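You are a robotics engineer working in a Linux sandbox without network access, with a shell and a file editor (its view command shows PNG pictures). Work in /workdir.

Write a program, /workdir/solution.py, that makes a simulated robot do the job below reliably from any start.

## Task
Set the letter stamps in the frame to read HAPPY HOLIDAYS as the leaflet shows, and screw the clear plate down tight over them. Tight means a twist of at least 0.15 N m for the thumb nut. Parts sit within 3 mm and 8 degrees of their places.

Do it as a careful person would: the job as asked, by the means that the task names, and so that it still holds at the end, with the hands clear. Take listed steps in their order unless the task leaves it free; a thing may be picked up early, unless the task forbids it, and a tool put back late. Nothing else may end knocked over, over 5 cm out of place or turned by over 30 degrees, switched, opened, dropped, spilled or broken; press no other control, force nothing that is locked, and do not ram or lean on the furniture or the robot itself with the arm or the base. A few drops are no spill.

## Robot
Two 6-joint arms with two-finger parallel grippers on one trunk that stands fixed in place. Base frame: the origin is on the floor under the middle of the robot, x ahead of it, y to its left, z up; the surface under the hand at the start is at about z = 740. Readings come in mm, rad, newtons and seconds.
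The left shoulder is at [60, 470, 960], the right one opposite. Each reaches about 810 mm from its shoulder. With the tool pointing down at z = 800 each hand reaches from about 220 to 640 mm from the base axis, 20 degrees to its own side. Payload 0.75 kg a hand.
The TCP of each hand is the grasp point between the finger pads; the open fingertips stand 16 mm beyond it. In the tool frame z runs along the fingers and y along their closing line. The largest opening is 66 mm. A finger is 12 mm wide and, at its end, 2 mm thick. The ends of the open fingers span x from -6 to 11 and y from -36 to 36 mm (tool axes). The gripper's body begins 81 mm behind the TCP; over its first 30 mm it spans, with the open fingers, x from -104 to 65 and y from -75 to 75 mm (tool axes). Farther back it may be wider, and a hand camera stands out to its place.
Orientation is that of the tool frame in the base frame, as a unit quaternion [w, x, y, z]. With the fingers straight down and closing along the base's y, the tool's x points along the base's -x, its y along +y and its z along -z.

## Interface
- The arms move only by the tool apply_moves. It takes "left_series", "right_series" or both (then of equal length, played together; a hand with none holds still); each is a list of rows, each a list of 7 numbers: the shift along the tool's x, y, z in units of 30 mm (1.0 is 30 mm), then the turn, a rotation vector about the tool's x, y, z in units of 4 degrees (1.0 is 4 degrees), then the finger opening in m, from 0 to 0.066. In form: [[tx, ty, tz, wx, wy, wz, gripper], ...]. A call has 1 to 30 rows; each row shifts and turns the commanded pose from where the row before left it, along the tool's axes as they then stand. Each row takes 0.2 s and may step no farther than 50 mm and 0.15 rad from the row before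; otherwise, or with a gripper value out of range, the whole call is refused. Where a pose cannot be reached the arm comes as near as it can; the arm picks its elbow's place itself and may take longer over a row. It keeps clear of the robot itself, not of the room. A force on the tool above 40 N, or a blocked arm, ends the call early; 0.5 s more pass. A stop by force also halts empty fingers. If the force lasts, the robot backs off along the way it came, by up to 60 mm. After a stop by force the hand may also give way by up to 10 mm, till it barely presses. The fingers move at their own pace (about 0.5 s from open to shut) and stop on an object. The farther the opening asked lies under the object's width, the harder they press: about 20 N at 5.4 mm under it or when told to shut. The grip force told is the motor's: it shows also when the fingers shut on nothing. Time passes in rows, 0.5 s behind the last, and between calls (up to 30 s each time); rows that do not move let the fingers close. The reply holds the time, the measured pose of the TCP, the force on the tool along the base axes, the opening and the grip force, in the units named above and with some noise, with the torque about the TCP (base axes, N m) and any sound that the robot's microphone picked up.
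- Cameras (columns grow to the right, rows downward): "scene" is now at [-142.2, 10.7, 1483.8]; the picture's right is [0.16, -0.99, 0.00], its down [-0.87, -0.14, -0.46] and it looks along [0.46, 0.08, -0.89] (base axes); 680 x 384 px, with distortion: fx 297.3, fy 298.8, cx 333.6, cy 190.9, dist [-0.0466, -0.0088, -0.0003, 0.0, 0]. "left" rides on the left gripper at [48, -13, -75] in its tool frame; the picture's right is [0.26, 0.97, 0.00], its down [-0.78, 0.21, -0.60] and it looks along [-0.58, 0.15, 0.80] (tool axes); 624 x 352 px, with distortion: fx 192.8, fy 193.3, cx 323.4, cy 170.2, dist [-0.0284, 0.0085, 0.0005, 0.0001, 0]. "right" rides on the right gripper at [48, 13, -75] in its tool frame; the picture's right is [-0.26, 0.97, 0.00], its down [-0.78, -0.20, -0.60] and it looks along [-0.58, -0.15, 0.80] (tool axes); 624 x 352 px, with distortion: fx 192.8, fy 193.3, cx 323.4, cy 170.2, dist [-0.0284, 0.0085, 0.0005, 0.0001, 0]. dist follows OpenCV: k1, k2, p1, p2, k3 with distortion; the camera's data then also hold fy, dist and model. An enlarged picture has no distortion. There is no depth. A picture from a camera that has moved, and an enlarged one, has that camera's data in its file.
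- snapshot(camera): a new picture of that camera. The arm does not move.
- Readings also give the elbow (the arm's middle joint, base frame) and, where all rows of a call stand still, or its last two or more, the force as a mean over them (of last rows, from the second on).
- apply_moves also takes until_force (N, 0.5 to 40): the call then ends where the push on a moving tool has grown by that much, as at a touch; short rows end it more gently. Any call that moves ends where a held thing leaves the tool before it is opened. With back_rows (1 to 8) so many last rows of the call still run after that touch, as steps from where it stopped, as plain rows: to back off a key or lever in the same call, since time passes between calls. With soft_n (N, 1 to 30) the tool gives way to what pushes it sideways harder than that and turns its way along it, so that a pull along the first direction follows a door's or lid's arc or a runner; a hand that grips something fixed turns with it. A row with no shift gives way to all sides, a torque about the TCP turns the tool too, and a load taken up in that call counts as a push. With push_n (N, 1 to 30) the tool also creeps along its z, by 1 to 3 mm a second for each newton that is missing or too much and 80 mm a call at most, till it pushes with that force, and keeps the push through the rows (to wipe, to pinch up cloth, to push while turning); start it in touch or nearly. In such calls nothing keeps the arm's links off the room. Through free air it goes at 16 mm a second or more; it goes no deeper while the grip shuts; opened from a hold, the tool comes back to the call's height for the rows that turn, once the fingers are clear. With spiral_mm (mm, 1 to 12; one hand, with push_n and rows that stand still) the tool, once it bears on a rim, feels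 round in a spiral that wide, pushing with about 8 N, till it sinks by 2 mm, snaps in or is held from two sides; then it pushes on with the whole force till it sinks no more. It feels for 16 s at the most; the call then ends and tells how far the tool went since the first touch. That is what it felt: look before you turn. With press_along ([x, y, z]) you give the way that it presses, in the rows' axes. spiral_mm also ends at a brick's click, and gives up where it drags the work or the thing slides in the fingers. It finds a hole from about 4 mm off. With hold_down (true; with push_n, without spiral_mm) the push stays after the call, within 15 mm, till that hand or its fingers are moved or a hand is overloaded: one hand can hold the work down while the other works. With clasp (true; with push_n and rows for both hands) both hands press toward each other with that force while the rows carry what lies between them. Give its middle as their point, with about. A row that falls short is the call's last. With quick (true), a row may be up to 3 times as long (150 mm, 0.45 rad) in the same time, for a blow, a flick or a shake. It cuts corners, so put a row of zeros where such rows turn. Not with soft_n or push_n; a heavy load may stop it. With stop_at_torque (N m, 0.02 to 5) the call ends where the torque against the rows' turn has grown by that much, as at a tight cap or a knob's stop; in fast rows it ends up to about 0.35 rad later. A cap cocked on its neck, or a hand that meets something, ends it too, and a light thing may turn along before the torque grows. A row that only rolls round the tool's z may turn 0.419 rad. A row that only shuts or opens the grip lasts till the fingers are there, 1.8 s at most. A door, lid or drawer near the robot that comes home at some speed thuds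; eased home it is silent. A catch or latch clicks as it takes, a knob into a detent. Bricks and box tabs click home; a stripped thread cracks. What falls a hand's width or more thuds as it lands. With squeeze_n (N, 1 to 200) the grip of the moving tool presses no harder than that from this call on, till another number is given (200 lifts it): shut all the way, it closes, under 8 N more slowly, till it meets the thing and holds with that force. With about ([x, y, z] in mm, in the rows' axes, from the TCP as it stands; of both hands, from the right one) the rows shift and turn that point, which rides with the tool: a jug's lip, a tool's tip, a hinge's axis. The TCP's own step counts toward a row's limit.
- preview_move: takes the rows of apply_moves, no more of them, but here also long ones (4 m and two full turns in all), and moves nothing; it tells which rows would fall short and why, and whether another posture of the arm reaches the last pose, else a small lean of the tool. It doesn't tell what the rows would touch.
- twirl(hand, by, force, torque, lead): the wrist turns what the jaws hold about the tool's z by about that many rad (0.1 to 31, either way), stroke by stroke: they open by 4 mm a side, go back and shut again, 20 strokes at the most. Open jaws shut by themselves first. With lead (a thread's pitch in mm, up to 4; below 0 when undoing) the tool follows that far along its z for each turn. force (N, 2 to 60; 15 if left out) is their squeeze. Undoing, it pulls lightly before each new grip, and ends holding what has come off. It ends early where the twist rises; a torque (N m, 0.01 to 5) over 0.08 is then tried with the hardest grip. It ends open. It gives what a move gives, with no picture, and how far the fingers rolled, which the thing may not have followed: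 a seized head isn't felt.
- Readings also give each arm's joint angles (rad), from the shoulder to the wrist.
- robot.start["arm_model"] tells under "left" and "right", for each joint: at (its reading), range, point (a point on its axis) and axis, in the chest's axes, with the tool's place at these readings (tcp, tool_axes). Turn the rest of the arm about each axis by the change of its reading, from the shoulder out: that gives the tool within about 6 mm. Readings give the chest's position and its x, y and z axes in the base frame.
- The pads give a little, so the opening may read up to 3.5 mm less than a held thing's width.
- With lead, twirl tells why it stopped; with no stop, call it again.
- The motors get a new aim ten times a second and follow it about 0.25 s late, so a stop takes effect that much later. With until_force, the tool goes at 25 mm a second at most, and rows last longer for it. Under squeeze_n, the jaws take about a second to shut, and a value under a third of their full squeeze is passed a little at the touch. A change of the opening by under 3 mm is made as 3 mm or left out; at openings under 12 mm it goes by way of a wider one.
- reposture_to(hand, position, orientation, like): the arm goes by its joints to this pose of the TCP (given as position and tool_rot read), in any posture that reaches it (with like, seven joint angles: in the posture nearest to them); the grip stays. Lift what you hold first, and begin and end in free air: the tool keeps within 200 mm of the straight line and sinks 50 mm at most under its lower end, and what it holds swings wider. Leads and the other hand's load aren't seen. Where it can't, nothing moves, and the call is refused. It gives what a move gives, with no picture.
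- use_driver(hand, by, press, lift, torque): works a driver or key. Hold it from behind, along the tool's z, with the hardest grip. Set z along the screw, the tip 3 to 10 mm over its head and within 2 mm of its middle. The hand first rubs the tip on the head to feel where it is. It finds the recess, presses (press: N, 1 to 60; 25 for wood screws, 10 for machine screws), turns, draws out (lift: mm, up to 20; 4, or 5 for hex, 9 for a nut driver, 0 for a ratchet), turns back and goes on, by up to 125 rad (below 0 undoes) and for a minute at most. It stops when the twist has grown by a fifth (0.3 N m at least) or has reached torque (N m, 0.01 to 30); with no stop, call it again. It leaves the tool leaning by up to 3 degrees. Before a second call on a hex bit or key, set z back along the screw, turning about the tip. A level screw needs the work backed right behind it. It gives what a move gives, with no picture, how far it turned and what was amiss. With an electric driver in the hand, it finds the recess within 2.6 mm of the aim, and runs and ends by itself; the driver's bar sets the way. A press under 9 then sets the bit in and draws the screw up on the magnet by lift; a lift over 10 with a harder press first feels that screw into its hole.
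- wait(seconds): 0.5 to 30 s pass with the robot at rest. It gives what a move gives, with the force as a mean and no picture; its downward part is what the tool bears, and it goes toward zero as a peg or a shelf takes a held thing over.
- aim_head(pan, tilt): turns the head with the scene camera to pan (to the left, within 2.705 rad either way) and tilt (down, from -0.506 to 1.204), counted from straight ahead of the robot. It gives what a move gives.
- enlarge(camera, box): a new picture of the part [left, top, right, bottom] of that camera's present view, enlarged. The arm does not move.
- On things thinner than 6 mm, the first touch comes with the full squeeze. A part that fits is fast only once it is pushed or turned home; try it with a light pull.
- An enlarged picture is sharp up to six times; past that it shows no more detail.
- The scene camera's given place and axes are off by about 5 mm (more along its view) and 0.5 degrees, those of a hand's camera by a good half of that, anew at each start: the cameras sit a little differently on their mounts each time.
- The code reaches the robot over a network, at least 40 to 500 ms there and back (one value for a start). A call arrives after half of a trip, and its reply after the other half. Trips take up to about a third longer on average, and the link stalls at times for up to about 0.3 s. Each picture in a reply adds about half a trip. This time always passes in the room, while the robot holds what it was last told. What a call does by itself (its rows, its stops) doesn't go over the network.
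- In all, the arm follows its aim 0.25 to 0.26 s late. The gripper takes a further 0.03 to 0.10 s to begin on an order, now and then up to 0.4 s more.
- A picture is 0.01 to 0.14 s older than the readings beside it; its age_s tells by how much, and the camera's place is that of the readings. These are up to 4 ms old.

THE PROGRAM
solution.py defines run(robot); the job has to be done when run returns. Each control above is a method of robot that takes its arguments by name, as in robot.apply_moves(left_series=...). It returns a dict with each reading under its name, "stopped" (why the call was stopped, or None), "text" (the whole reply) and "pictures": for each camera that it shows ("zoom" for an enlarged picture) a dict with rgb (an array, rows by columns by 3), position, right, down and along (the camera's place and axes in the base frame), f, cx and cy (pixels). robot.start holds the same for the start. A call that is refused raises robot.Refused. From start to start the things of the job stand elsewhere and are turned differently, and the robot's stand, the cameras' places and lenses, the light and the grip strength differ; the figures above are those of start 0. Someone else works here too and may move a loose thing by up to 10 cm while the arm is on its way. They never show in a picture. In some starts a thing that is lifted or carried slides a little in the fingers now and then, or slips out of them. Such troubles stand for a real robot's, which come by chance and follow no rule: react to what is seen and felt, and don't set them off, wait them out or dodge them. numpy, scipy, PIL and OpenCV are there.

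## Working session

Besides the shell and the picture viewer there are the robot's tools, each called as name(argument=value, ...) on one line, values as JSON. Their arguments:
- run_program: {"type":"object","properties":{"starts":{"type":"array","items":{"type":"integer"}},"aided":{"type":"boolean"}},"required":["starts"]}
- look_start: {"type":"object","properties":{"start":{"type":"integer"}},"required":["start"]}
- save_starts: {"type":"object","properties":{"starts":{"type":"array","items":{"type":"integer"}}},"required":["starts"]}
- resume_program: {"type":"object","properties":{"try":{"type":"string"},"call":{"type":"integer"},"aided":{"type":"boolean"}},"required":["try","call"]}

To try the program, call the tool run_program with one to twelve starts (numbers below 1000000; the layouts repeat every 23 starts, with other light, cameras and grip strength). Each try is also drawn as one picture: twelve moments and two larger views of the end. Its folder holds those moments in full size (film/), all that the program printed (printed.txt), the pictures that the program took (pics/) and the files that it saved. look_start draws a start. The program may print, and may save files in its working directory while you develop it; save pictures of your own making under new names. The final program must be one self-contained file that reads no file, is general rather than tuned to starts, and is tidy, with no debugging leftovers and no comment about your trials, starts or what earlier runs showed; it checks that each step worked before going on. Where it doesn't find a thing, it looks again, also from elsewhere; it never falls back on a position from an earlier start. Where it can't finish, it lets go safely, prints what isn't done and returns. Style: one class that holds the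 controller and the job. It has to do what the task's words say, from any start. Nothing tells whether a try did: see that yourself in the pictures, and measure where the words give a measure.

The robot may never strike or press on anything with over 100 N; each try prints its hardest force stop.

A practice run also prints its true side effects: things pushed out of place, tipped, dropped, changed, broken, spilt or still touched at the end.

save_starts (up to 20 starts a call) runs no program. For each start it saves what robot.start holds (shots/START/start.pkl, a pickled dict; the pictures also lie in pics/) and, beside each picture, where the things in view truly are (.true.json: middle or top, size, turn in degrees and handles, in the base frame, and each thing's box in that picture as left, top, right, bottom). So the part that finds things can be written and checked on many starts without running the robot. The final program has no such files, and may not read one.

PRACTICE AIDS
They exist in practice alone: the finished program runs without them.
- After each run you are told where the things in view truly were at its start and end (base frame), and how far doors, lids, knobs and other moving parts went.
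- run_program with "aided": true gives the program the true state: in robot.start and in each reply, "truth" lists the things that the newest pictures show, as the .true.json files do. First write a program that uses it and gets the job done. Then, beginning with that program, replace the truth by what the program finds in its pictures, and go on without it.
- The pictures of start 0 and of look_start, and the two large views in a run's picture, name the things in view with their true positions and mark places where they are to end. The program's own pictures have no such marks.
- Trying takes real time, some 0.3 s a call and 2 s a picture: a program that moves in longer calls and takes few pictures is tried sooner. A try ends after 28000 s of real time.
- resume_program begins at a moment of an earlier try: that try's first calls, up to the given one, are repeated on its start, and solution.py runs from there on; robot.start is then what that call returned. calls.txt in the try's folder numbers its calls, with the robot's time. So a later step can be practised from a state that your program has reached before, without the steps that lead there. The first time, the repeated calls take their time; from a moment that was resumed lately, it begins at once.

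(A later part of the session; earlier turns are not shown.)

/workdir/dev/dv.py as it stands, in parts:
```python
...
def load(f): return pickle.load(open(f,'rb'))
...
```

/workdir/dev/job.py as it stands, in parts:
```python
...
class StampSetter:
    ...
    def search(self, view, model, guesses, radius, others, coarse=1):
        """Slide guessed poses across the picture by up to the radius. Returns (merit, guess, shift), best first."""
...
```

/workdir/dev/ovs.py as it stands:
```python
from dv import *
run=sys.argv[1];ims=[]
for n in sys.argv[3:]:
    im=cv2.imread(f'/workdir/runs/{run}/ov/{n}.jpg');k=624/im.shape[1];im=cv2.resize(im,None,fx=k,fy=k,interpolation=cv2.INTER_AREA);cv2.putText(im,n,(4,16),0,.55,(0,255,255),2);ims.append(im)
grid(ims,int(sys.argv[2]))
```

View /workdir/view/a.png

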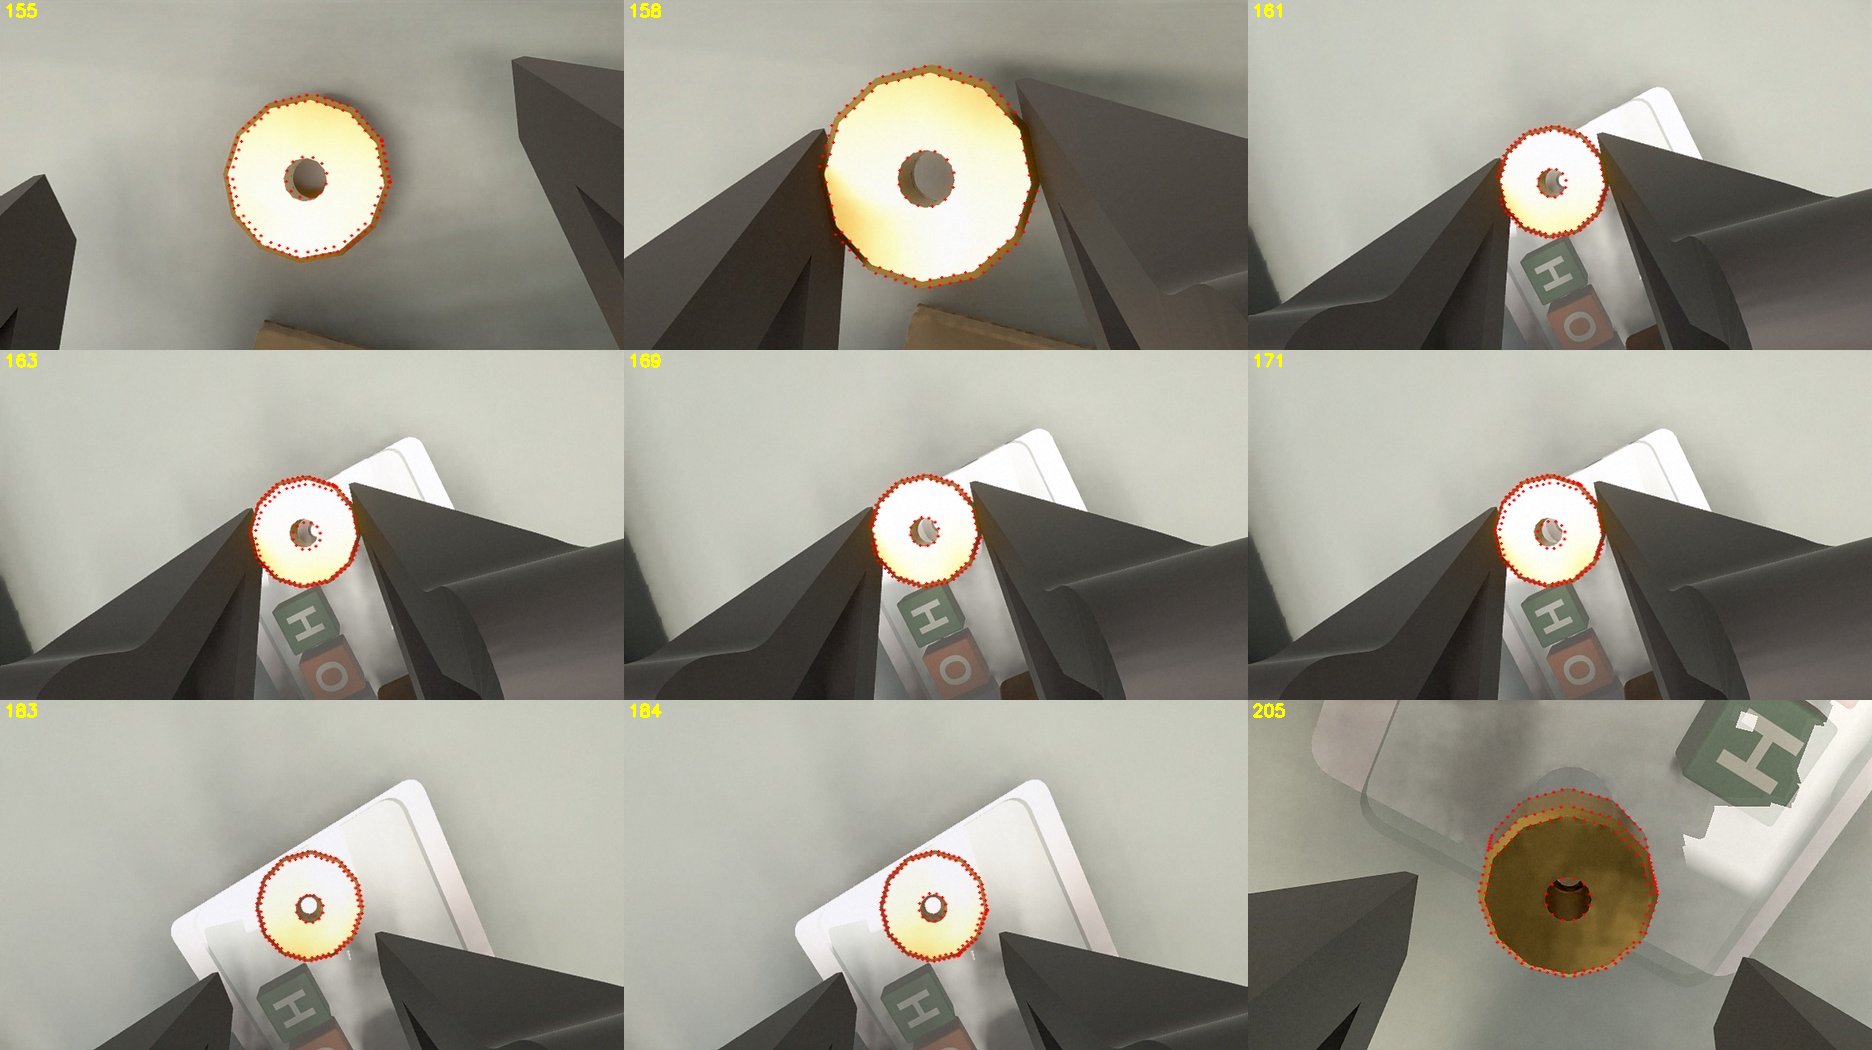

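```bash
cd /workdir; n=$(grep -n "^\[672 " runs/025_start11/log.txt | head -1 | cut -d: -f1); tail -n +$n runs/025_start11/log.txt | grep -v "settle\|  gap\|roll 0.01" | sed 's/TRUE.*//; s/\[.TRUE.*//' | cut -c1-130 | head -75; grep -h "NUT left\|SEAT thumb" runs/025_start{0,1,7}/log.txt | sed 's/\[.TRUE.*//' | awk '/SEAT/{print prev; print} {prev=$0}' | cut -c1-120
```

```text
[672 1322s]   m226 thumb nut 0.90 [621.7, -293.7, 752.8] y-2.5 t13.3 d [2.0, -1.5, 0.7] 1.0 
[672 1322s]  plan thumb nut right lean -7 depth 3.5 w25  [0.35, -0.34, 0.68, -0.09, 1.16, -2.46] 0.1s
[679 1332s]   m227 thumb nut 0.90 [620.4, -293.8, 782.5] y-2.2 t14.3 d [0.1, 0.4, -0.6] 0.7 
[679 1332s]   grip True [0.0, 0.2, 13.5] moved [-0.1, -0.4, 0.6] [-0.4, -0.5, -0.2]
[679 1332s]  plan thumb nut right lean -20 True [367.5, -53.5, 789.4] y-62.0 t0.0 [1.04, -0.4, 0.7, -0.23, 1.53, -0.72] 0.1s
[681 1337s]   m228 thumb nut 0.68 [366.6, -54.4, 815.8] y-60.3 t3.1 d [0.1, -0.2, -1.1] 3.1 
[681 1337s]   grip True [-0.2, 0.2, 14.7] moved [-0.2, -0.1, 1.1] [0.0, 2.8, -1.3]
[681 1337s]   m229 frame 0.80 [371.1, 45.9, 757.9] y-92.2 t0.1 d [0.1, -0.5, 0.4] 0.2 
[685 1342s]   m230 thumb nut 0.68 [367.0, -54.5, 797.6] y-62.9 t0.8 d [-0.0, 0.1, -0.3] 0.9 
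[685 1342s]   grip True [-0.3, 0.2, 14.9] moved [-0.2, 0.0, 0.2] [-0.8, -0.0, 0.5]
[685 1342s]   m231 frame 0.57 [371.3, 45.8, 757.5] y-92.1 t0.0 d [-2.4, 0.0, 0.0] 1.5 
[689 1350s]   sink miss [0.5, 0.2, 3.5] F [7.0, 10.8, 5.2]
[692 1353s]   m232 frame 0.53 [371.2, 46.8, 757.7] y-92.0 t0.0 d [-0.1, 1.0, 0.2] 0.1 
[692 1353s]   m233 frame 0.53 [371.2, 46.8, 757.7] y-92.0 t0.0 d [-0.1, 1.0, 0.2] 0.1 
[692 1353s]   m234 frame 0.53 [371.2, 46.8, 757.7] y-92.0 t0.0 d [-0.1, 1.0, 0.2] 0.1 
[692 1353s]   m235 thumb nut 0.74 [367.9, -53.4, 791.9] y-62.8 t5.6 d [-0.3, 0.5, -1.1] 5.7 
[692 1353s]  SEAT thumb nut True [100.3, 0.2, 34.2] y29.2 t5.6
[694 1358s]   m236 thumb nut 0.79 [368.0, -53.8, 793.4] y-62.6 t0.3 d [0.1, -0.3, 1.6] 5.6 
[696 1363s]  NUT left 7.5 [368.0, -53.8, 793.4] y-62.6 t0.3 ['
[698 1369s]   roll 5.24 q 2.802 T -0.01 24.1 [367.5, -53.5, 805.9] False
[701 1374s]   m237 thumb nut 0.83 [367.9, -53.7, 792.6] y-61.9 t0.4 d [-0.1, 0.1, -0.8] 0.7 
[703 1378s]  NUT left 6.7 [367.9, -53.7, 792.6] y-61.9 t0.4 ['
[705 1386s]   roll 5.24 q 2.797 T -0.05 24.1 [366.7, -54.0, 804.7] False
[708 1390s]   m238 thumb nut 0.81 [366.9, -54.7, 791.8] y-61.3 t0.3 d [-1.0, -1.0, -0.8] 0.6 
[711 1396s]  NUT left 5.9 [366.9, -54.7, 791.8] y-61.3 t0.3 ['
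[712 1400s]   roll 5.24 q 2.785 T -0.10 24.1 [365.6, -54.3, 803.8] False
[715 1405s]   m239 thumb nut 0.82 [366.1, -54.9, 790.6] y-60.7 t0.4 d [-0.8, -0.2, -1.1] 0.6 
[717 1408s]  NUT left 4.7 [366.1, -54.9, 790.6] y-60.7 t0.4 ['
[718 1413s]   roll 5.24 q 2.778 T -0.03 24.1 [364.9, -54.2, 803.9] False
[721 1418s]   m240 thumb nut 0.81 [365.0, -54.8, 790.0] y-60.5 t0.3 d [-1.2, 0.1, -0.6] 0.2 
[723 1421s]  NUT left 4.1 [365.0, -54.8, 790.0] y-60.5 t0.3 ['
[724 1426s]   roll 5.24 q 2.775 T -0.02 24.1 [364.3, -54.9, 802.2] False
[727 1431s]   m241 thumb nut 0.81 [364.4, -55.2, 789.0] y-60.2 t0.4 d [-0.5, -0.4, -1.0] 0.3 
[730 1436s]  NUT left 3.1 [364.4, -55.2, 789.0] y-60.2 t0.4 ['
[731 1440s]   roll 5.24 q 2.778 T -0.05 24.1 [363.3, -54.6, 801.4] False
[734 1445s]   m242 thumb nut 0.80 [363.3, -55.2, 788.3] y-59.6 t0.4 d [-1.1, 0.0, -0.7] 0.6 
[738 1451s]  NUT left 2.4 [363.3, -55.2, 788.3] y-59.6 t0.4 ['
[741 1470s]   roll 5.24 q 2.764 T -0.03 24.1 [362.1, -56.9, 801.2] False
[744 1475s]   m243 thumb nut 0.81 [362.9, -55.7, 787.3] y-58.9 t0.4 d [-0.4, -0.5, -1.0] 0.8 
[746 1478s]  NUT left 1.4 [362.9, -55.7, 787.3] y-58.9 t0.4 ['
[748 1486s] STOPPED apply_moves stopped in row 4 (right hand): the torque grew by the amount asked; the commanded pose is 
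[748 1488s]   roll 5.24 q -0.168 T -0.32 24.1 [362.7, -56.3, 801.1] True
[751 1490s]   m244 thumb nut 0.77 [362.2, -56.4, 786.9] y-39.5 t0.5 d [-0.7, -0.7, -0.5] 19.4 
[755 1496s]  NUT left 1.0 [362.2, -56.4, 786.9] y-39.5 t0.5 ['
[761 1502s]  TIGHT 0.27
[763 1504s]   m245 frame 0.76 [367.9, 44.8, 752.6] y-93.4 t0.1 d [-3.3, -2.0, -4.9] 1.4 
[763 1504s]   m246 thumb nut 0.79 [362.2, -56.2, 787.1] y-69.9 t0.6 d [0.1, -1.2, 2.3] 6.6 
[763 1504s]  SEAT thumb nut True [101.2, 0.2, 34.3] y23.5 t0.7
[763 1504s] !!! TROUBLE the nut is not down
[766 1514s]   m247 thumb nut 0.92 [363.2, -56.0, 787.5] y-70.0 t0.7 d [1.0, 0.1, 0.4] 1.2 
[769 1519s]  NUT left 6.7 [363.2, -56.0, 787.5] y-70.0 t0.7 ['
[771 1521s] STOPPED apply_moves stopped in row 2 (right hand): the torque grew by the amount asked; the commanded pose is 
[771 1522s]   roll 5.24 q -2.758 T -0.37 24.5 [363.1, -55.7, 800.1] True
[775 1525s]   m248 thumb nut 0.77 [362.0, -56.3, 787.0] y-76.8 t0.5 d [-1.1, -0.3, -0.4] 6.9 
[777 1529s]  NUT left 6.2 [362.0, -56.3, 787.0] y-76.8 t0.5 ['
[779 1530s] STOPPED apply_moves stopped in row 2 (right hand): the torque grew by the amount asked; the commanded pose is 
[779 1531s]   roll 5.24 q -2.644 T -0.27 24.5 [361.9, -56.3, 798.8] True
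[783 1534s]   m249 thumb nut 0.78 [359.7, -57.8, 787.2] y-77.9 t0.5 d [-2.3, -1.5, 0.2] 1.1 
[785 1538s]  NUT left 6.4 [359.7, -57.8, 787.2] y-77.9 t0.5 ['
[787 1539s] STOPPED apply_moves stopped in row 2 (right hand): the torque grew by the amount asked; the commanded pose is 
[787 1540s]   roll 5.24 q -2.586 T -0.27 23.8 [361.6, -57.2, 799.2] True
[791 1543s]   m250 thumb nut 0.78 [355.6, -60.0, 787.0] y-79.0 t0.4 d [-4.1, -2.2, -0.2] 1.1 
[793 1546s]  NUT left 6.2 [355.6, -60.0, 787.0] y-79.0 t0.4 ['
[795 1548s] STOPPED apply_moves stopped in row 2 (right hand): the torque grew by the amount asked; the commanded pose is 
[795 1549s]   roll 5.24 q -2.603 T -0.28 24.1 [356.3, -59.7, 799.0] True
[799 1552s]   m251 thumb nut 0.77 [355.1, -60.5, 786.9] y-79.0 t0.5 d [-0.5, -0.5, -0.1] 0.1 
[800 1554s]  NUT left 6.1 [355.1, -60.5, 786.9] y-79.0 t0.5 ['
[802 1555s] STOPPED apply_moves stopped in row 2 (right hand): the torque grew by the amount asked; the commanded pose is 
[802 1556s]   roll 5.24 q -2.576 T -0.23 24.1 [356.6, -59.4, 799.3] True
[806 1560s]   m252 thumb nut 0.77 [353.9, -60.8, 787.0] y-79.2 t0.5 d [-1.2, -0.3, 0.1] 0.2 
[808 1563s]  NUT left 6.1 [353.9, -60.8, 787.0] y-79.2 t0.5 ['
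[810 1564s] STOPPED apply_moves stopped in row 2 (right hand): the torque grew by the amount asked; the commanded pose is 
[810 1565s]   roll 5.24 q -2.590 T -0.21 24.1 [355.2, -60.7, 799.3] True
[814 1568s]   m253 thumb nut 0.77 [352.9, -62.1, 787.2] y-79.4 t0.5 d [-1.0, -1.3, 0.2] 0.3 
[817 1573s]  NUT left 6.3 [352.9, -62.1, 787.2] y-79.4 t0.5 ['

[528 1041s]  SEAT thumb nut True [-100.2, 0.2, 35.6] y90.4 t0.8
[585 1173s]  NUT left 1.3 [351.6, -38.7, 787.5] y-173.7 t0.8 
[604 1192s]  SEAT thumb nut True [-100.3, -0.2, 29.5] y83.4 t0.7
[604 1192s]  SEAT thumb nut True [-100.3, -0.2, 29.5] y83.4 t0.7
[622 1223s]  SEAT thumb nut True [99.7, 0.1, 34.7] y-30.7 t0.5
[690 1398s]  NUT left 0.2 [315.4, 159.4, 786.7] y69.1 t0.8 
[701 1410s]  SEAT thumb nut False [101.0, -3.0, 23.2] y-32.0 t0.3
[701 1410s]  SEAT thumb nut False [101.0, -3.0, 23.2] y-32.0 t0.3
[704 1414s]  SEAT thumb nut True [99.9, 0.1, 28.8] y-31.8 t0.6
[717 1434s]  NUT left 0.3 [316.6, 158.6, 786.6] y67.0 t0.9 
[728 1445s]  SEAT thumb nut True [99.7, -0.1, 28.9] y-33.7 t0.9
[728 1445s]  SEAT thumb nut True [99.7, -0.1, 28.9] y-33.7 t0.9
[507 943s]  SEAT thumb nut True [-100.4, 0.1, 34.6] y28.7 t2.2
[568 1079s]  NUT left 0.4 [350.1, -52.2, 786.1] y133.0 t0.4 
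[584 1093s]  SEAT thumb nut True [-99.9, -0.0, 28.5] y35.2 t0.8
[584 1093s]  SEAT thumb nut True [-99.9, -0.0, 28.5] y35.2 t0.8
[611 1144s]  SEAT thumb nut True [100.2, 0.0, 34.8] y-146.6 t0.3
[680 1286s]  NUT left 1.3 [335.2, 152.5, 786.8] y-56.5 t0.5 
[689 1294s]  SEAT thumb nut True [99.7, 0.3, 29.6] y-151.2 t0.8
[689 1294s]  SEAT thumb nut True [99.7, 0.3, 29.6] y-151.2 t0.8
[538 948s]  SEAT thumb nut True [-100.0, -0.2, 35.3] y90.2 t1.2
[606 1102s]  NUT left 1.4 [350.8, 157.0, 786.5] y-19.5 t0.5 
[617 1112s]  SEAT thumb nut True [-99.8, -0.2, 29.7] y66.0 t0.5
```

```bash
cd /workdir/dev; grep "^\[701 " ../runs/025_start0/log.txt | cut -c1-120; for s in 0 1 7 11; do n=$(grep -n "SEAT clear plate True" ../runs/025_start$s/log.txt | head -1 | cut -d: -f1); echo $s $(tail -n +$n ../runs/025_start$s/log.txt | grep " frame " | grep "  m" | head -14 | awk '{print $3,$5,$8,";"}'); done; python3 ovs.py 025_start11 3 245 231 232 229 214 181
```

```text
[701 1410s]   m201 frame 0.71 [330.0, 58.9, 763.4] y99.7 t0.0 d [-7.6, -1.6, 5.9] 1.7 TRUE [332.0, 63.0, 764.0] 100.0
[701 1410s]   m202 thumb nut 0.62 [316.0, 159.0, 786.6] y67.6 t0.4 d [2.8, 1.5, -8.8] 2.1 TRUE [349.0, -36.0, 784.0] -17
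[701 1410s]  SEAT thumb nut False [101.0, -3.0, 23.2] y-32.0 t0.3
[701 1410s] !!! TROUBLE the nut is not down
0 m168 0.74 757.9] ; m170 0.69 757.9] ; m171 0.67 758.0] ; m182 0.91 757.9] ; m187 0.87 758.3] ; m189 0.84 758.3] ; m190 0.85 758.3] ; m201 0.71 763.4] ; m203 0.90 758.2] ; m207 0.97 757.5] ;
1 m155 0.65 757.9] ; m157 0.63 757.3] ; m158 0.63 757.5] ; m169 0.75 758.0] ; m174 0.91 757.1] ; m176 0.89 757.2] ; m177 0.88 757.3] ; m188 0.80 757.6] ;
7 m165 0.97 755.9] ; m169 0.94 757.4] ; m170 0.95 756.9] ; m183 0.92 757.5] ;
11 m164 0.94 757.4] ; m168 0.84 757.4] ; m172 0.93 757.0] ; m177 0.98 757.1] ; m181 0.99 757.3] ; m182 0.98 757.0] ; m186 0.18 758.7] ; m187 0.06 757.6] ; m188 0.17 759.7] ; m190 0.60 754.4] ; m195 0.59 760.2] ; m202 0.88 757.2] ; m214 0.94 757.4] ; m229 0.80 757.9] ;
```

View /workdir/view/a.png

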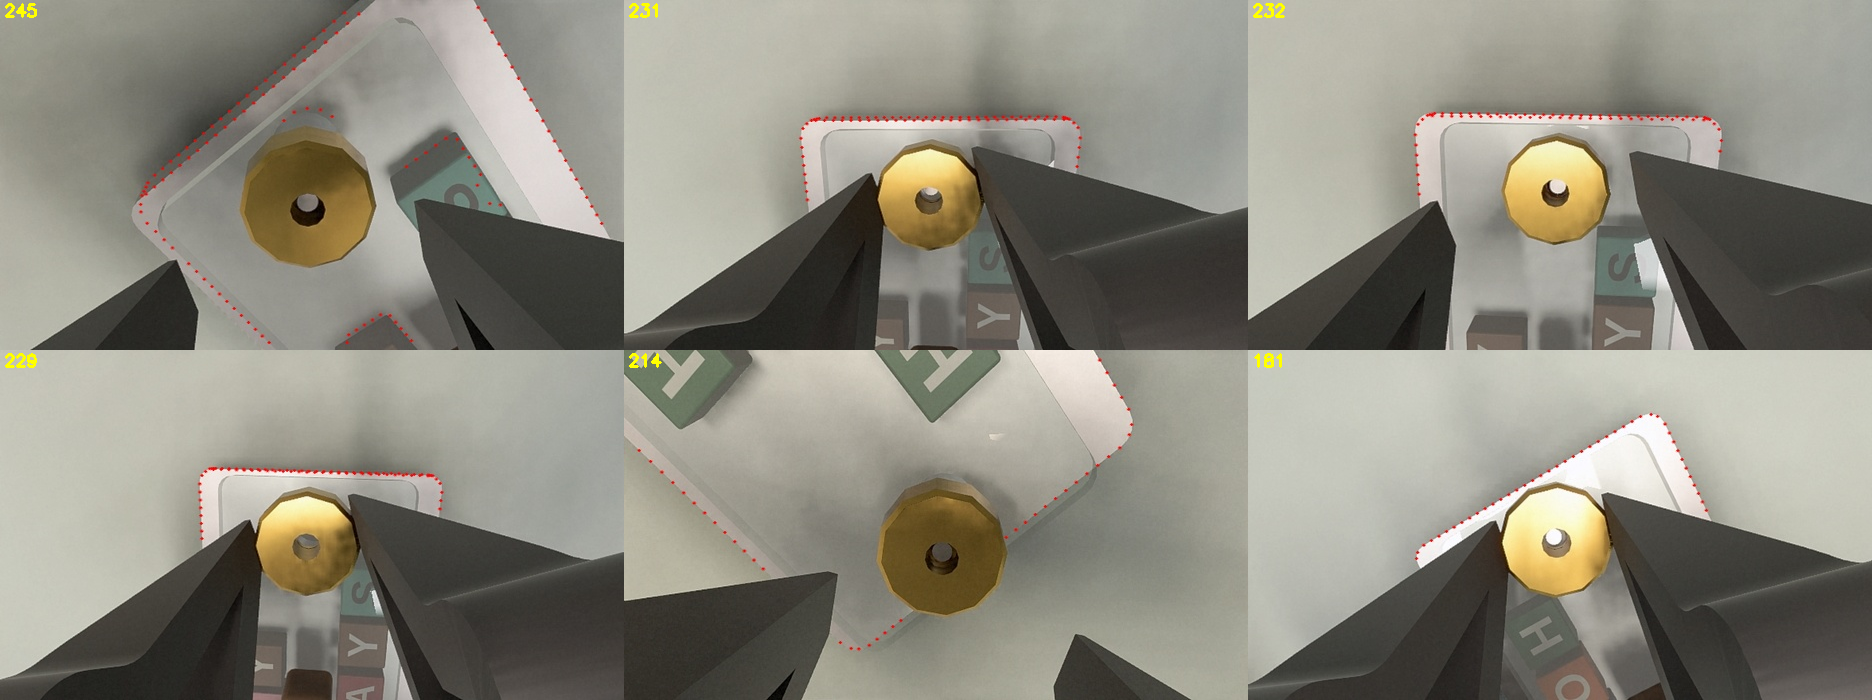

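```bash
cd /workdir; for s in 0 1 7 11; do grep -B7 "does not go down" runs/025_start$s/log.txt | sed 's/TRUE.*//' | cut -c1-120; done | head -70; echo; grep -h "sink miss" runs/025_start*/log.txt | python3 -c "
import sys,re,numpy as np
A=np.array([[float(x) for x in re.findall(r'-?\d+\.\d+',l.split('miss')[1])] for l in sys.stdin]);print(len(A),np.percentile(np.hypot(A[:,0],A[:,1]),[50,80,95,100]),np.percentile(A[:,2],[5,50,80,95,100]))"
```

```text
[399 832s]   m126 frame 0.84 [337.6, 56.8, 757.6] y97.5 t0.0 d [0.7, 0.4, 0.1] 0.2 
[400 835s]   settle 0 [0.3, -0.6, 0.8] -> [0.3, -0.6, 0.8] 0.36
[401 835s]   m127 stamp Y 0.76 [350.7, 113.1, 784.2] y97.6 t1.6 d [-0.4, 0.3, 1.1] 1.6 v [0.0, -13.9, -14.1, -11.4] 
[401 835s]   grip True [3.9, -0.4, 10.9] moved [0.5, -0.3, -1.0] [1.6, 0.1, 0.0]
[401 835s]   m128 frame 0.82 [337.3, 56.8, 757.5] y97.5 t0.0 d [1.1, 0.2, 0.0] 1.5 
[405 840s]   settle 4 [-0.7, -1.7, -0.7] -> [0.0, -0.2, -0.9] 0.20
[406 843s]   sink miss [1.1, -1.0, 8.5] F [1.0, -3.7, 11.0]
[406 843s] !!! TROUBLE it does not go down
--
[409 846s]   m130 frame 0.85 [337.3, 56.6, 757.4] y97.6 t0.1 d [0.0, -0.2, -0.1] 0.1 
[410 848s]   settle 0 [0.1, 0.1, -0.4] -> [0.1, 0.1, -0.4] 0.35
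[411 848s]   m131 stamp Y 0.70 [350.3, 112.3, 785.9] y96.9 t2.9 d [-0.6, 0.5, 1.7] 3.1 v [0.0, -13.4, -13.5, -11.1] 
[411 848s]   grip True [4.3, -0.6, 10.2] moved [0.9, -0.6, -1.6] [2.9, 0.0, 0.9]
[411 848s]   m132 frame 0.84 [337.3, 56.8, 757.4] y97.5 t0.0 d [1.4, 0.4, -0.1] 1.5 
[414 853s]   settle 3 [-0.4, -0.9, -2.6] -> [0.1, 0.2, 0.4] 1.12
[415 855s]   sink miss [0.0, -1.6, 6.8] F [0.0, -0.8, 7.1]
[415 855s] !!! TROUBLE it does not go down
--
[433 886s]   m137 frame 0.86 [337.4, 56.6, 757.4] y97.5 t0.0 d [0.0, -0.2, -0.1] 0.1 
[434 888s]   settle 0 [0.4, -0.3, 0.6] -> [0.4, -0.3, 0.6] 0.31
[435 888s]   m138 stamp Y 0.81 [350.8, 112.5, 783.4] y97.7 t0.1 d [-0.1, 0.3, 0.5] 0.6 v [0.0, -12.7, -13.8, -11.0] 
[435 888s]   grip True [2.1, 0.1, 13.5] moved [0.3, -0.1, -0.6] [-0.3, -0.2, -0.4]
[435 888s]   m139 frame 0.87 [337.6, 56.8, 757.2] y97.4 t0.0 d [1.6, 0.4, -0.3] 1.4 
[438 893s]   settle 3 [-0.1, -1.1, -0.2] -> [-0.7, -0.5, 0.1] 0.10
[439 895s]   sink miss [2.3, -1.9, 7.6] F [0.1, -0.7, 8.5]
[439 895s] !!! TROUBLE it does not go down
[339 635s]   m98 frame 0.81 [354.9, 55.9, 757.4] y-86.3 t0.1 d [-0.1, 0.3, -0.1] 0.3 
[341 639s]   settle 1 [-0.8, 1.4, -0.9] -> [0.8, 0.0, 0.5] 0.24
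[342 639s]   m99 stamp I 0.82 [333.8, 64.7, 782.7] y-86.6 t0.4 d [0.0, -0.0, 0.0] 0.4 v [0.0, -12.1, -0.1, -12.1] 
[342 639s]   grip True [1.4, -0.0, 12.4] moved [0.0, -0.0, -0.0] [-0.2, -0.4, 0.1]
[342 639s]   m100 frame 0.84 [354.9, 56.0, 757.3] y-86.3 t0.1 d [0.3, 0.0, -0.2] 1.5 
[344 642s]   settle 2 [0.4, 0.5, 0.6] -> [0.1, 0.4, -0.5] 0.33
[345 644s]   sink miss [0.9, -2.2, 7.4] F [-1.9, 0.5, 4.5]
[345 644s] !!! TROUBLE it does not go down
--
[348 647s]   m102 frame 0.82 [355.0, 55.8, 757.5] y-86.3 t0.1 d [0.1, -0.1, 0.0] 0.1 
[349 649s]   settle 0 [0.3, 0.6, -0.5] -> [0.3, 0.6, -0.5] 0.35
[350 649s]   m103 stamp I 0.87 [334.5, 64.0, 783.7] y-86.2 t0.4 d [-0.0, -0.0, -0.0] 0.6 v [0.0, -12.4, -0.1, -12.4] 
[350 649s]   grip True [1.4, -0.0, 12.4] moved [0.0, 0.0, 0.0] [-0.4, -0.4, -0.1]
[350 649s]   m104 frame 0.81 [354.9, 55.9, 757.4] y-86.4 t0.1 d [0.2, 0.1, -0.1] 1.5 
[355 656s]   settle 5 [-0.3, 1.1, -0.3] -> [0.1, 0.7, -0.6] 0.41
[356 658s]   sink miss [0.5, -2.2, 7.1] F [4.0, -5.9, 8.6]
[356 658s] !!! TROUBLE it does not go down
--
[400 725s]   m122 frame 0.89 [355.1, 55.5, 757.8] y-86.1 t0.1 d [-0.1, -0.4, 0.3] 0.1 
[402 729s]   settle 1 [1.5, 0.1, -1.0] -> [0.9, -0.7, 0.4] 0.28
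[403 729s]   m123 stamp A 0.66 [337.0, 24.2, 783.1] y-85.6 t2.8 d [0.1, -0.0, -0.1] 2.7 v [0.0, -6.6, -9.5, -5.4] 
[403 729s]   grip True [3.2, -0.1, 13.6] moved [-0.0, 0.1, 0.1] [-0.4, 2.6, -0.3]
[403 729s]   m124 frame 0.90 [355.3, 55.1, 757.4] y-86.1 t0.1 d [-0.6, -0.4, -0.1] 1.5 
[408 736s]   settle 5 [0.5, -1.2, 0.4] -> [0.2, -0.9, 1.9] 0.26
[409 737s]   sink miss [1.4, -2.1, 8.4] F [-1.8, 3.9, 4.1]
[409 737s] !!! TROUBLE it does not go down
[392 770s]   m133 frame 0.97 [338.7, 56.3, 756.8] y-82.3 t0.0 d [-0.1, 0.7, -0.7] 0.1 
[395 776s]   settle 2 [-2.4, 1.6, -0.7] -> [-0.9, 0.7, -1.5] 0.32
[396 776s]   m134 stamp S 0.87 [329.1, -19.8, 783.8] y-82.0 t0.1 d [0.0, 0.0, 0.0] 0.2 v [0.0, -10.4, -1.3, -10.3] 
[396 776s]   grip True [3.1, 0.1, 14.1] moved [0.0, 0.0, -0.0] [0.1, -0.1, -0.2]
[396 776s]   m135 frame 0.91 [338.8, 55.4, 756.6] y-82.3 t0.1 d [-1.9, -1.2, -0.9] 1.5 
[401 783s]   settle 5 [-0.4, -0.4, -1.3] -> [-2.1, 0.5, -0.3] 0.56
[402 785s]   sink miss [3.2, -3.1, 8.3] F [2.8, -4.9, 7.8]
[402 785s] !!! TROUBLE it does not go down
--
[405 788s]   m137 frame 0.97 [338.7, 56.4, 756.6] y-82.3 t0.0 d [-0.0, 1.0, -0.9] 0.0 
[407 792s]   settle 1 [-3.0, 3.1, -5.0] -> [-0.4, 0.1, 3.0] 0.68
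[408 792s]   m138 stamp S 0.83 [329.2, -18.8, 779.4] y-82.0 t1.2 d [0.1, -0.1, -0.1] 1.9 v [0.0, -10.9, -1.7, -10.9] 
[408 792s]   grip True [3.0, 0.2, 14.1] moved [-0.1, 0.1, 0.1] [-0.6, -1.7, -0.3]
[408 792s]   m139 frame 0.93 [339.0, 55.3, 756.7] y-82.4 t0.0 d [-1.6, -1.4, -0.8] 1.4 
[413 800s]   settle 4 [-1.8, 0.9, -0.8] -> [-0.3, 0.7, 0.8] 0.73
[414 802s]   sink miss [1.7, -1.8, 6.5] F [-2.6, 4.6, 3.4]
[414 802s] !!! TROUBLE it does not go down

139 [0.76157731 1.06301458 2.26818984 4.45533388] [-1.3   1.4   2.68  6.53  8.5 ]
```

```bash
cd /workdir; python3 - <<'E'
import sys; sys.path.insert(0,'dev')
from dv import *
np.set_printoptions(precision=1,suppress=True,linewidth=200)
for run,rng in (('025_start7',(343,345)),('025_start7',(351,356)),('025_start11',(397,402)),('025_start0',(402,406))):
    tr,dr=load(f'runs/{run}/trace.pkl');print(run)
    for x in dr:
        if rng[0]<=x['call']<=rng[1]:
            c=x['c'];print(x['call'],x['arm'][0],len(c),'q0',np.round(x['q0']*100)/100 if x['call']==rng[0] else '', '\n   dq',(x['q']-x['q0'])*1000,'lead',(c[-2]-c[-1])*1000,'c-q',(c[-1]-x['q'])*1000,'dc',(c[-1]-x['c0'])*1000)
E
```

```text
025_start7
343 l 3 q0 [-0.9 -0.7  1.2 -0.1  1.1 -2.6] 
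   dq [  1.   -6.6  11.4   3.7 -10.5  -5.4] lead [  2.7 -22.    7.2   4.2  -4.2  -3.4] c-q [ -3.  -18.4 -20.4  -2.    7.4   0.1] dc [ 1.3 -0.9  2.  -2.6 -3.   2.1]
344 l 3 q0  
   dq [-1.1 -1.2 -0.8 -1.4 -2.3  2.4] lead [-2.6  8.1 -7.1 -0.2 -0.1 -2. ] c-q [ -2.8 -21.  -12.5   1.5   0.7  -5.5] dc [-0.9 -3.8  7.1  2.1 -9.  -3.1]
345 l 7 q0  
   dq [  0.5   6.5   3.6  -2.8 -22.4   4.3] lead [-0.2 22.  -0.1  1.2 -4.5 -2. ] c-q [ -3.7  -5.9 -14.3   5.1   1.6 -10.9] dc [ -0.3  21.5   1.7   0.9 -21.4  -1.2]
025_start7
351 l 3 q0 [-0.9 -0.7  1.2 -0.1  1.1 -2.6] 
   dq [-2.9 -3.2  6.8  0.6 -6.  -0.3] lead [ -1.8 -22.2   7.1   4.3  -2.7  -0.4] c-q [ -0.4 -20.4 -14.7   3.3   3.6  -2.1] dc [-0.1 -2.4  5.3  0.6 -6.9  2.6]
352 l 3 q0  
   dq [-0.4 -0.6  5.4  2.2 -4.3  3. ] lead [ 2.5 -7.7  5.1  4.5 -0.5 -0.8] c-q [ -0.2 -21.9 -15.8   1.9   2.7  -5.6] dc [-0.2 -2.   4.3  0.8 -5.1 -0.5]
353 l 3 q0  
   dq [ 1.  -2.8  1.4  1.2 -4.5 -3.8] lead [  2.7 -22.   -6.5   4.7   1.4  -3.5] c-q [ -1.1 -20.5 -14.3   1.    3.7  -0.9] dc [ 0.1 -1.4  2.8  0.3 -3.6  0.9]
354 l 3 q0  
   dq [-0.2 -0.9  5.2  1.8 -2.   0.5] lead [ 2.7  9.  -2.5  4.8  4.2 -1.3] c-q [ -1.3 -20.6 -17.2   0.3   2.9  -3.4] dc [-0.4 -1.   2.3  1.1 -2.7 -1.9]
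355 l 3 q0  
   dq [-0.1 -0.3 -5.   1.   1.3 -0.8] lead [ 2.8  3.9 -7.   1.   4.2 -2.8] c-q [ -1.3 -21.4 -10.2  -0.2  -1.   -2.7] dc [-0.2 -1.1  2.   0.5 -2.6 -0.1]
356 l 7 q0  
   dq [  0.3   5.4   6.9  -2.8 -24.7   2.9] lead [ 0.9 21.9 -1.1 -0.  -4.2 -0.7] c-q [ -1.9  -3.5 -18.9   3.3   6.8  -6.8] dc [ -0.3  23.3  -1.8   0.7 -16.9  -1.2]
025_start11
397 l 3 q0 [-1.1 -0.5  0.8  0.   1.3  0.3] 
   dq [-1.2  5.1 -9.   5.2  3.2  3.5] lead [-3.8 21.6 -0.9  3.3 -3.4  4. ] c-q [ -1.4 -36.5   8.9  -1.8  -3.7   2.2] dc [-1.2 -0.2  1.5  1.1 -4.8  1.7]
398 l 3 q0  
   dq [-2.4  1.1 -4.9 -1.9  7.6 -7.3] lead [-3.9  0.5  9.5 -4.1 -0.3 -2.5] c-q [  0.5 -34.7   8.4   1.4  -5.9  10.1] dc [-0.6  2.9 -5.4  1.2  5.4  0.6]
399 l 3 q0  
   dq [ 2.2  8.7 -4.2  0.7  4.4  3.3] lead [ 3.8 21.6  9.5  0.1 -3.4  3.9] c-q [ -2.1 -41.1   7.8   1.5  -5.4   4. ] dc [-0.3  2.4 -4.8  0.9  4.9 -2.9]
400 l 3 q0  
   dq [-1.5  0.4 -2.4 -3.  -1.4  2.2] lead [ -3.7 -21.1   9.3  -3.3  -3.5   3.9] c-q [ -0.4 -39.5   5.1   3.9   0.7   3.2] dc [ 0.2  2.  -5.1 -0.6  4.7  1.4]
401 l 3 q0  
   dq [ 3.5 -0.6 -5.1  2.8  4.6  0. ] lead [  3.7 -21.3   9.4   1.5  -1.3   1.7] c-q [ -3.4 -39.    9.8   0.   -3.4   4.4] dc [ 0.5 -0.1 -0.4 -1.1  0.5  1.3]
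402 l 7 q0  
   dq [  0.2  -0.7  12.   -2.1 -31.9   0.2] lead [-2.4 17.2  9.4 -1.2 -3.4  0.6] c-q [ -3.6 -30.6  22.    1.7 -12.4   4.8] dc [ -0.    7.7  24.2  -0.4 -40.9   0.6]
025_start0
402 l 3 q0 [-0.9 -0.7  1.2  0.2  1.2  0.5] 
   dq [ -5.2   0.3   5.4   9.2 -10.1  -5.4] lead [-3.  -4.5  5.4  3.1 -4.3 -3.9] c-q [ -0.2 -23.5  -5.   -0.8  -1.3  -4.2] dc [-5.1  1.1  1.9 13.  -6.  -6.2]
403 l 3 q0  
   dq [-0.  -8.4  7.9  1.2 -5.1 -5.1] lead [ -3.  -20.2   5.3   2.9  -4.4  -3.9] c-q [ -2.1 -17.4  -8.3   2.5  -1.9  -3.7] dc [-1.9 -2.2  4.6  4.5 -5.7 -4.6]
404 l 3 q0  
   dq [-0.3  0.2  0.1  4.7 -1.  -2.6] lead [-3.1 20.3 -4.   2.9 -4.4 -3.9] c-q [ -2.3 -20.3  -3.7  -0.8  -6.9  -3.7] dc [-0.5 -2.7  4.7  1.4 -6.  -2.7]
405 l 3 q0  
   dq [-5.1 -0.3  1.5  5.2 -5.  -8. ] lead [-3.1 20.3 -2.9  2.5 -4.6 -3.9] c-q [  1.9 -20.   -5.1  -4.1  -2.5   2.2] dc [-0.9 -0.   0.1  1.8 -0.6 -2.1]
406 l 7 q0  
   dq [  0.    3.7   5.    2.  -20.4  -6.1] lead [-0.5 20.3  3.3  0.9 -4.6 -3.5] c-q [ -0.1  -4.8  -2.6  -0.1 -11.   -1.9] dc [ -2.   18.8   7.5   6.1 -28.9 -10.1]
```

```bash
cd /workdir; python3 - <<'E'
import re,numpy as np,glob
np.set_printoptions(precision=2,suppress=True,linewidth=200)
R={0:[],1:[]}
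for f in glob.glob('runs/025_start*/log.txt'):
    k=0;arm=None;name=''
    for l in open(f):
        m=re.search(r'plan (stamp \w|clear plate|thumb nut) (left|right).* (True|False) \[([\d.-]+), ([\d.-]+)',l)
        if m: name,arm,final=m[1],m[2],m[3]=='True';p=np.array([float(m[4]),float(m[5])]);k=0
        if 'sink miss' in l and final and name.startswith('stamp'):
            v=[float(x) for x in re.findall(r'-?\d+\.\d+',l.split('miss')[1])];d=p-[60,470 if arm=='left' else -470];r=np.linalg.norm(d);d/=r
            R[k].append([d@v[:2],d[0]*v[1]-d[1]*v[0],v[2],r,arm=='left']);k+=1
for k in R:
    A=np.array(R[k]);ok=A[:,2]<6.3;print(k,len(A),'ok mean',A[ok].mean(0),'sd',A[ok].std(0));print(A[~ok])
E
```

```text
0 62 ok mean [  0.12  -0.08   0.51 498.47   0.91] sd [ 0.61  0.46  1.67 57.66  0.29]
[[  2.33  -0.49   7.4  489.31   1.  ]
 [  2.1   -0.82   7.1  488.98   1.  ]
 [  2.52   0.08   8.4  525.94   1.  ]
 [  4.26   1.31   8.3  558.93   1.  ]
 [  2.4    0.62   6.5  558.97   1.  ]
 [  1.47   0.23   8.5  461.17   1.  ]
 [  1.24  -1.01   6.8  461.38   1.  ]
 [  2.92   0.59   7.6  461.38   1.  ]]
1 52 ok mean [  0.24  -0.01   1.69 506.41   0.92] sd [ 0.5   0.47  0.68 41.74  0.27]
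[]
```

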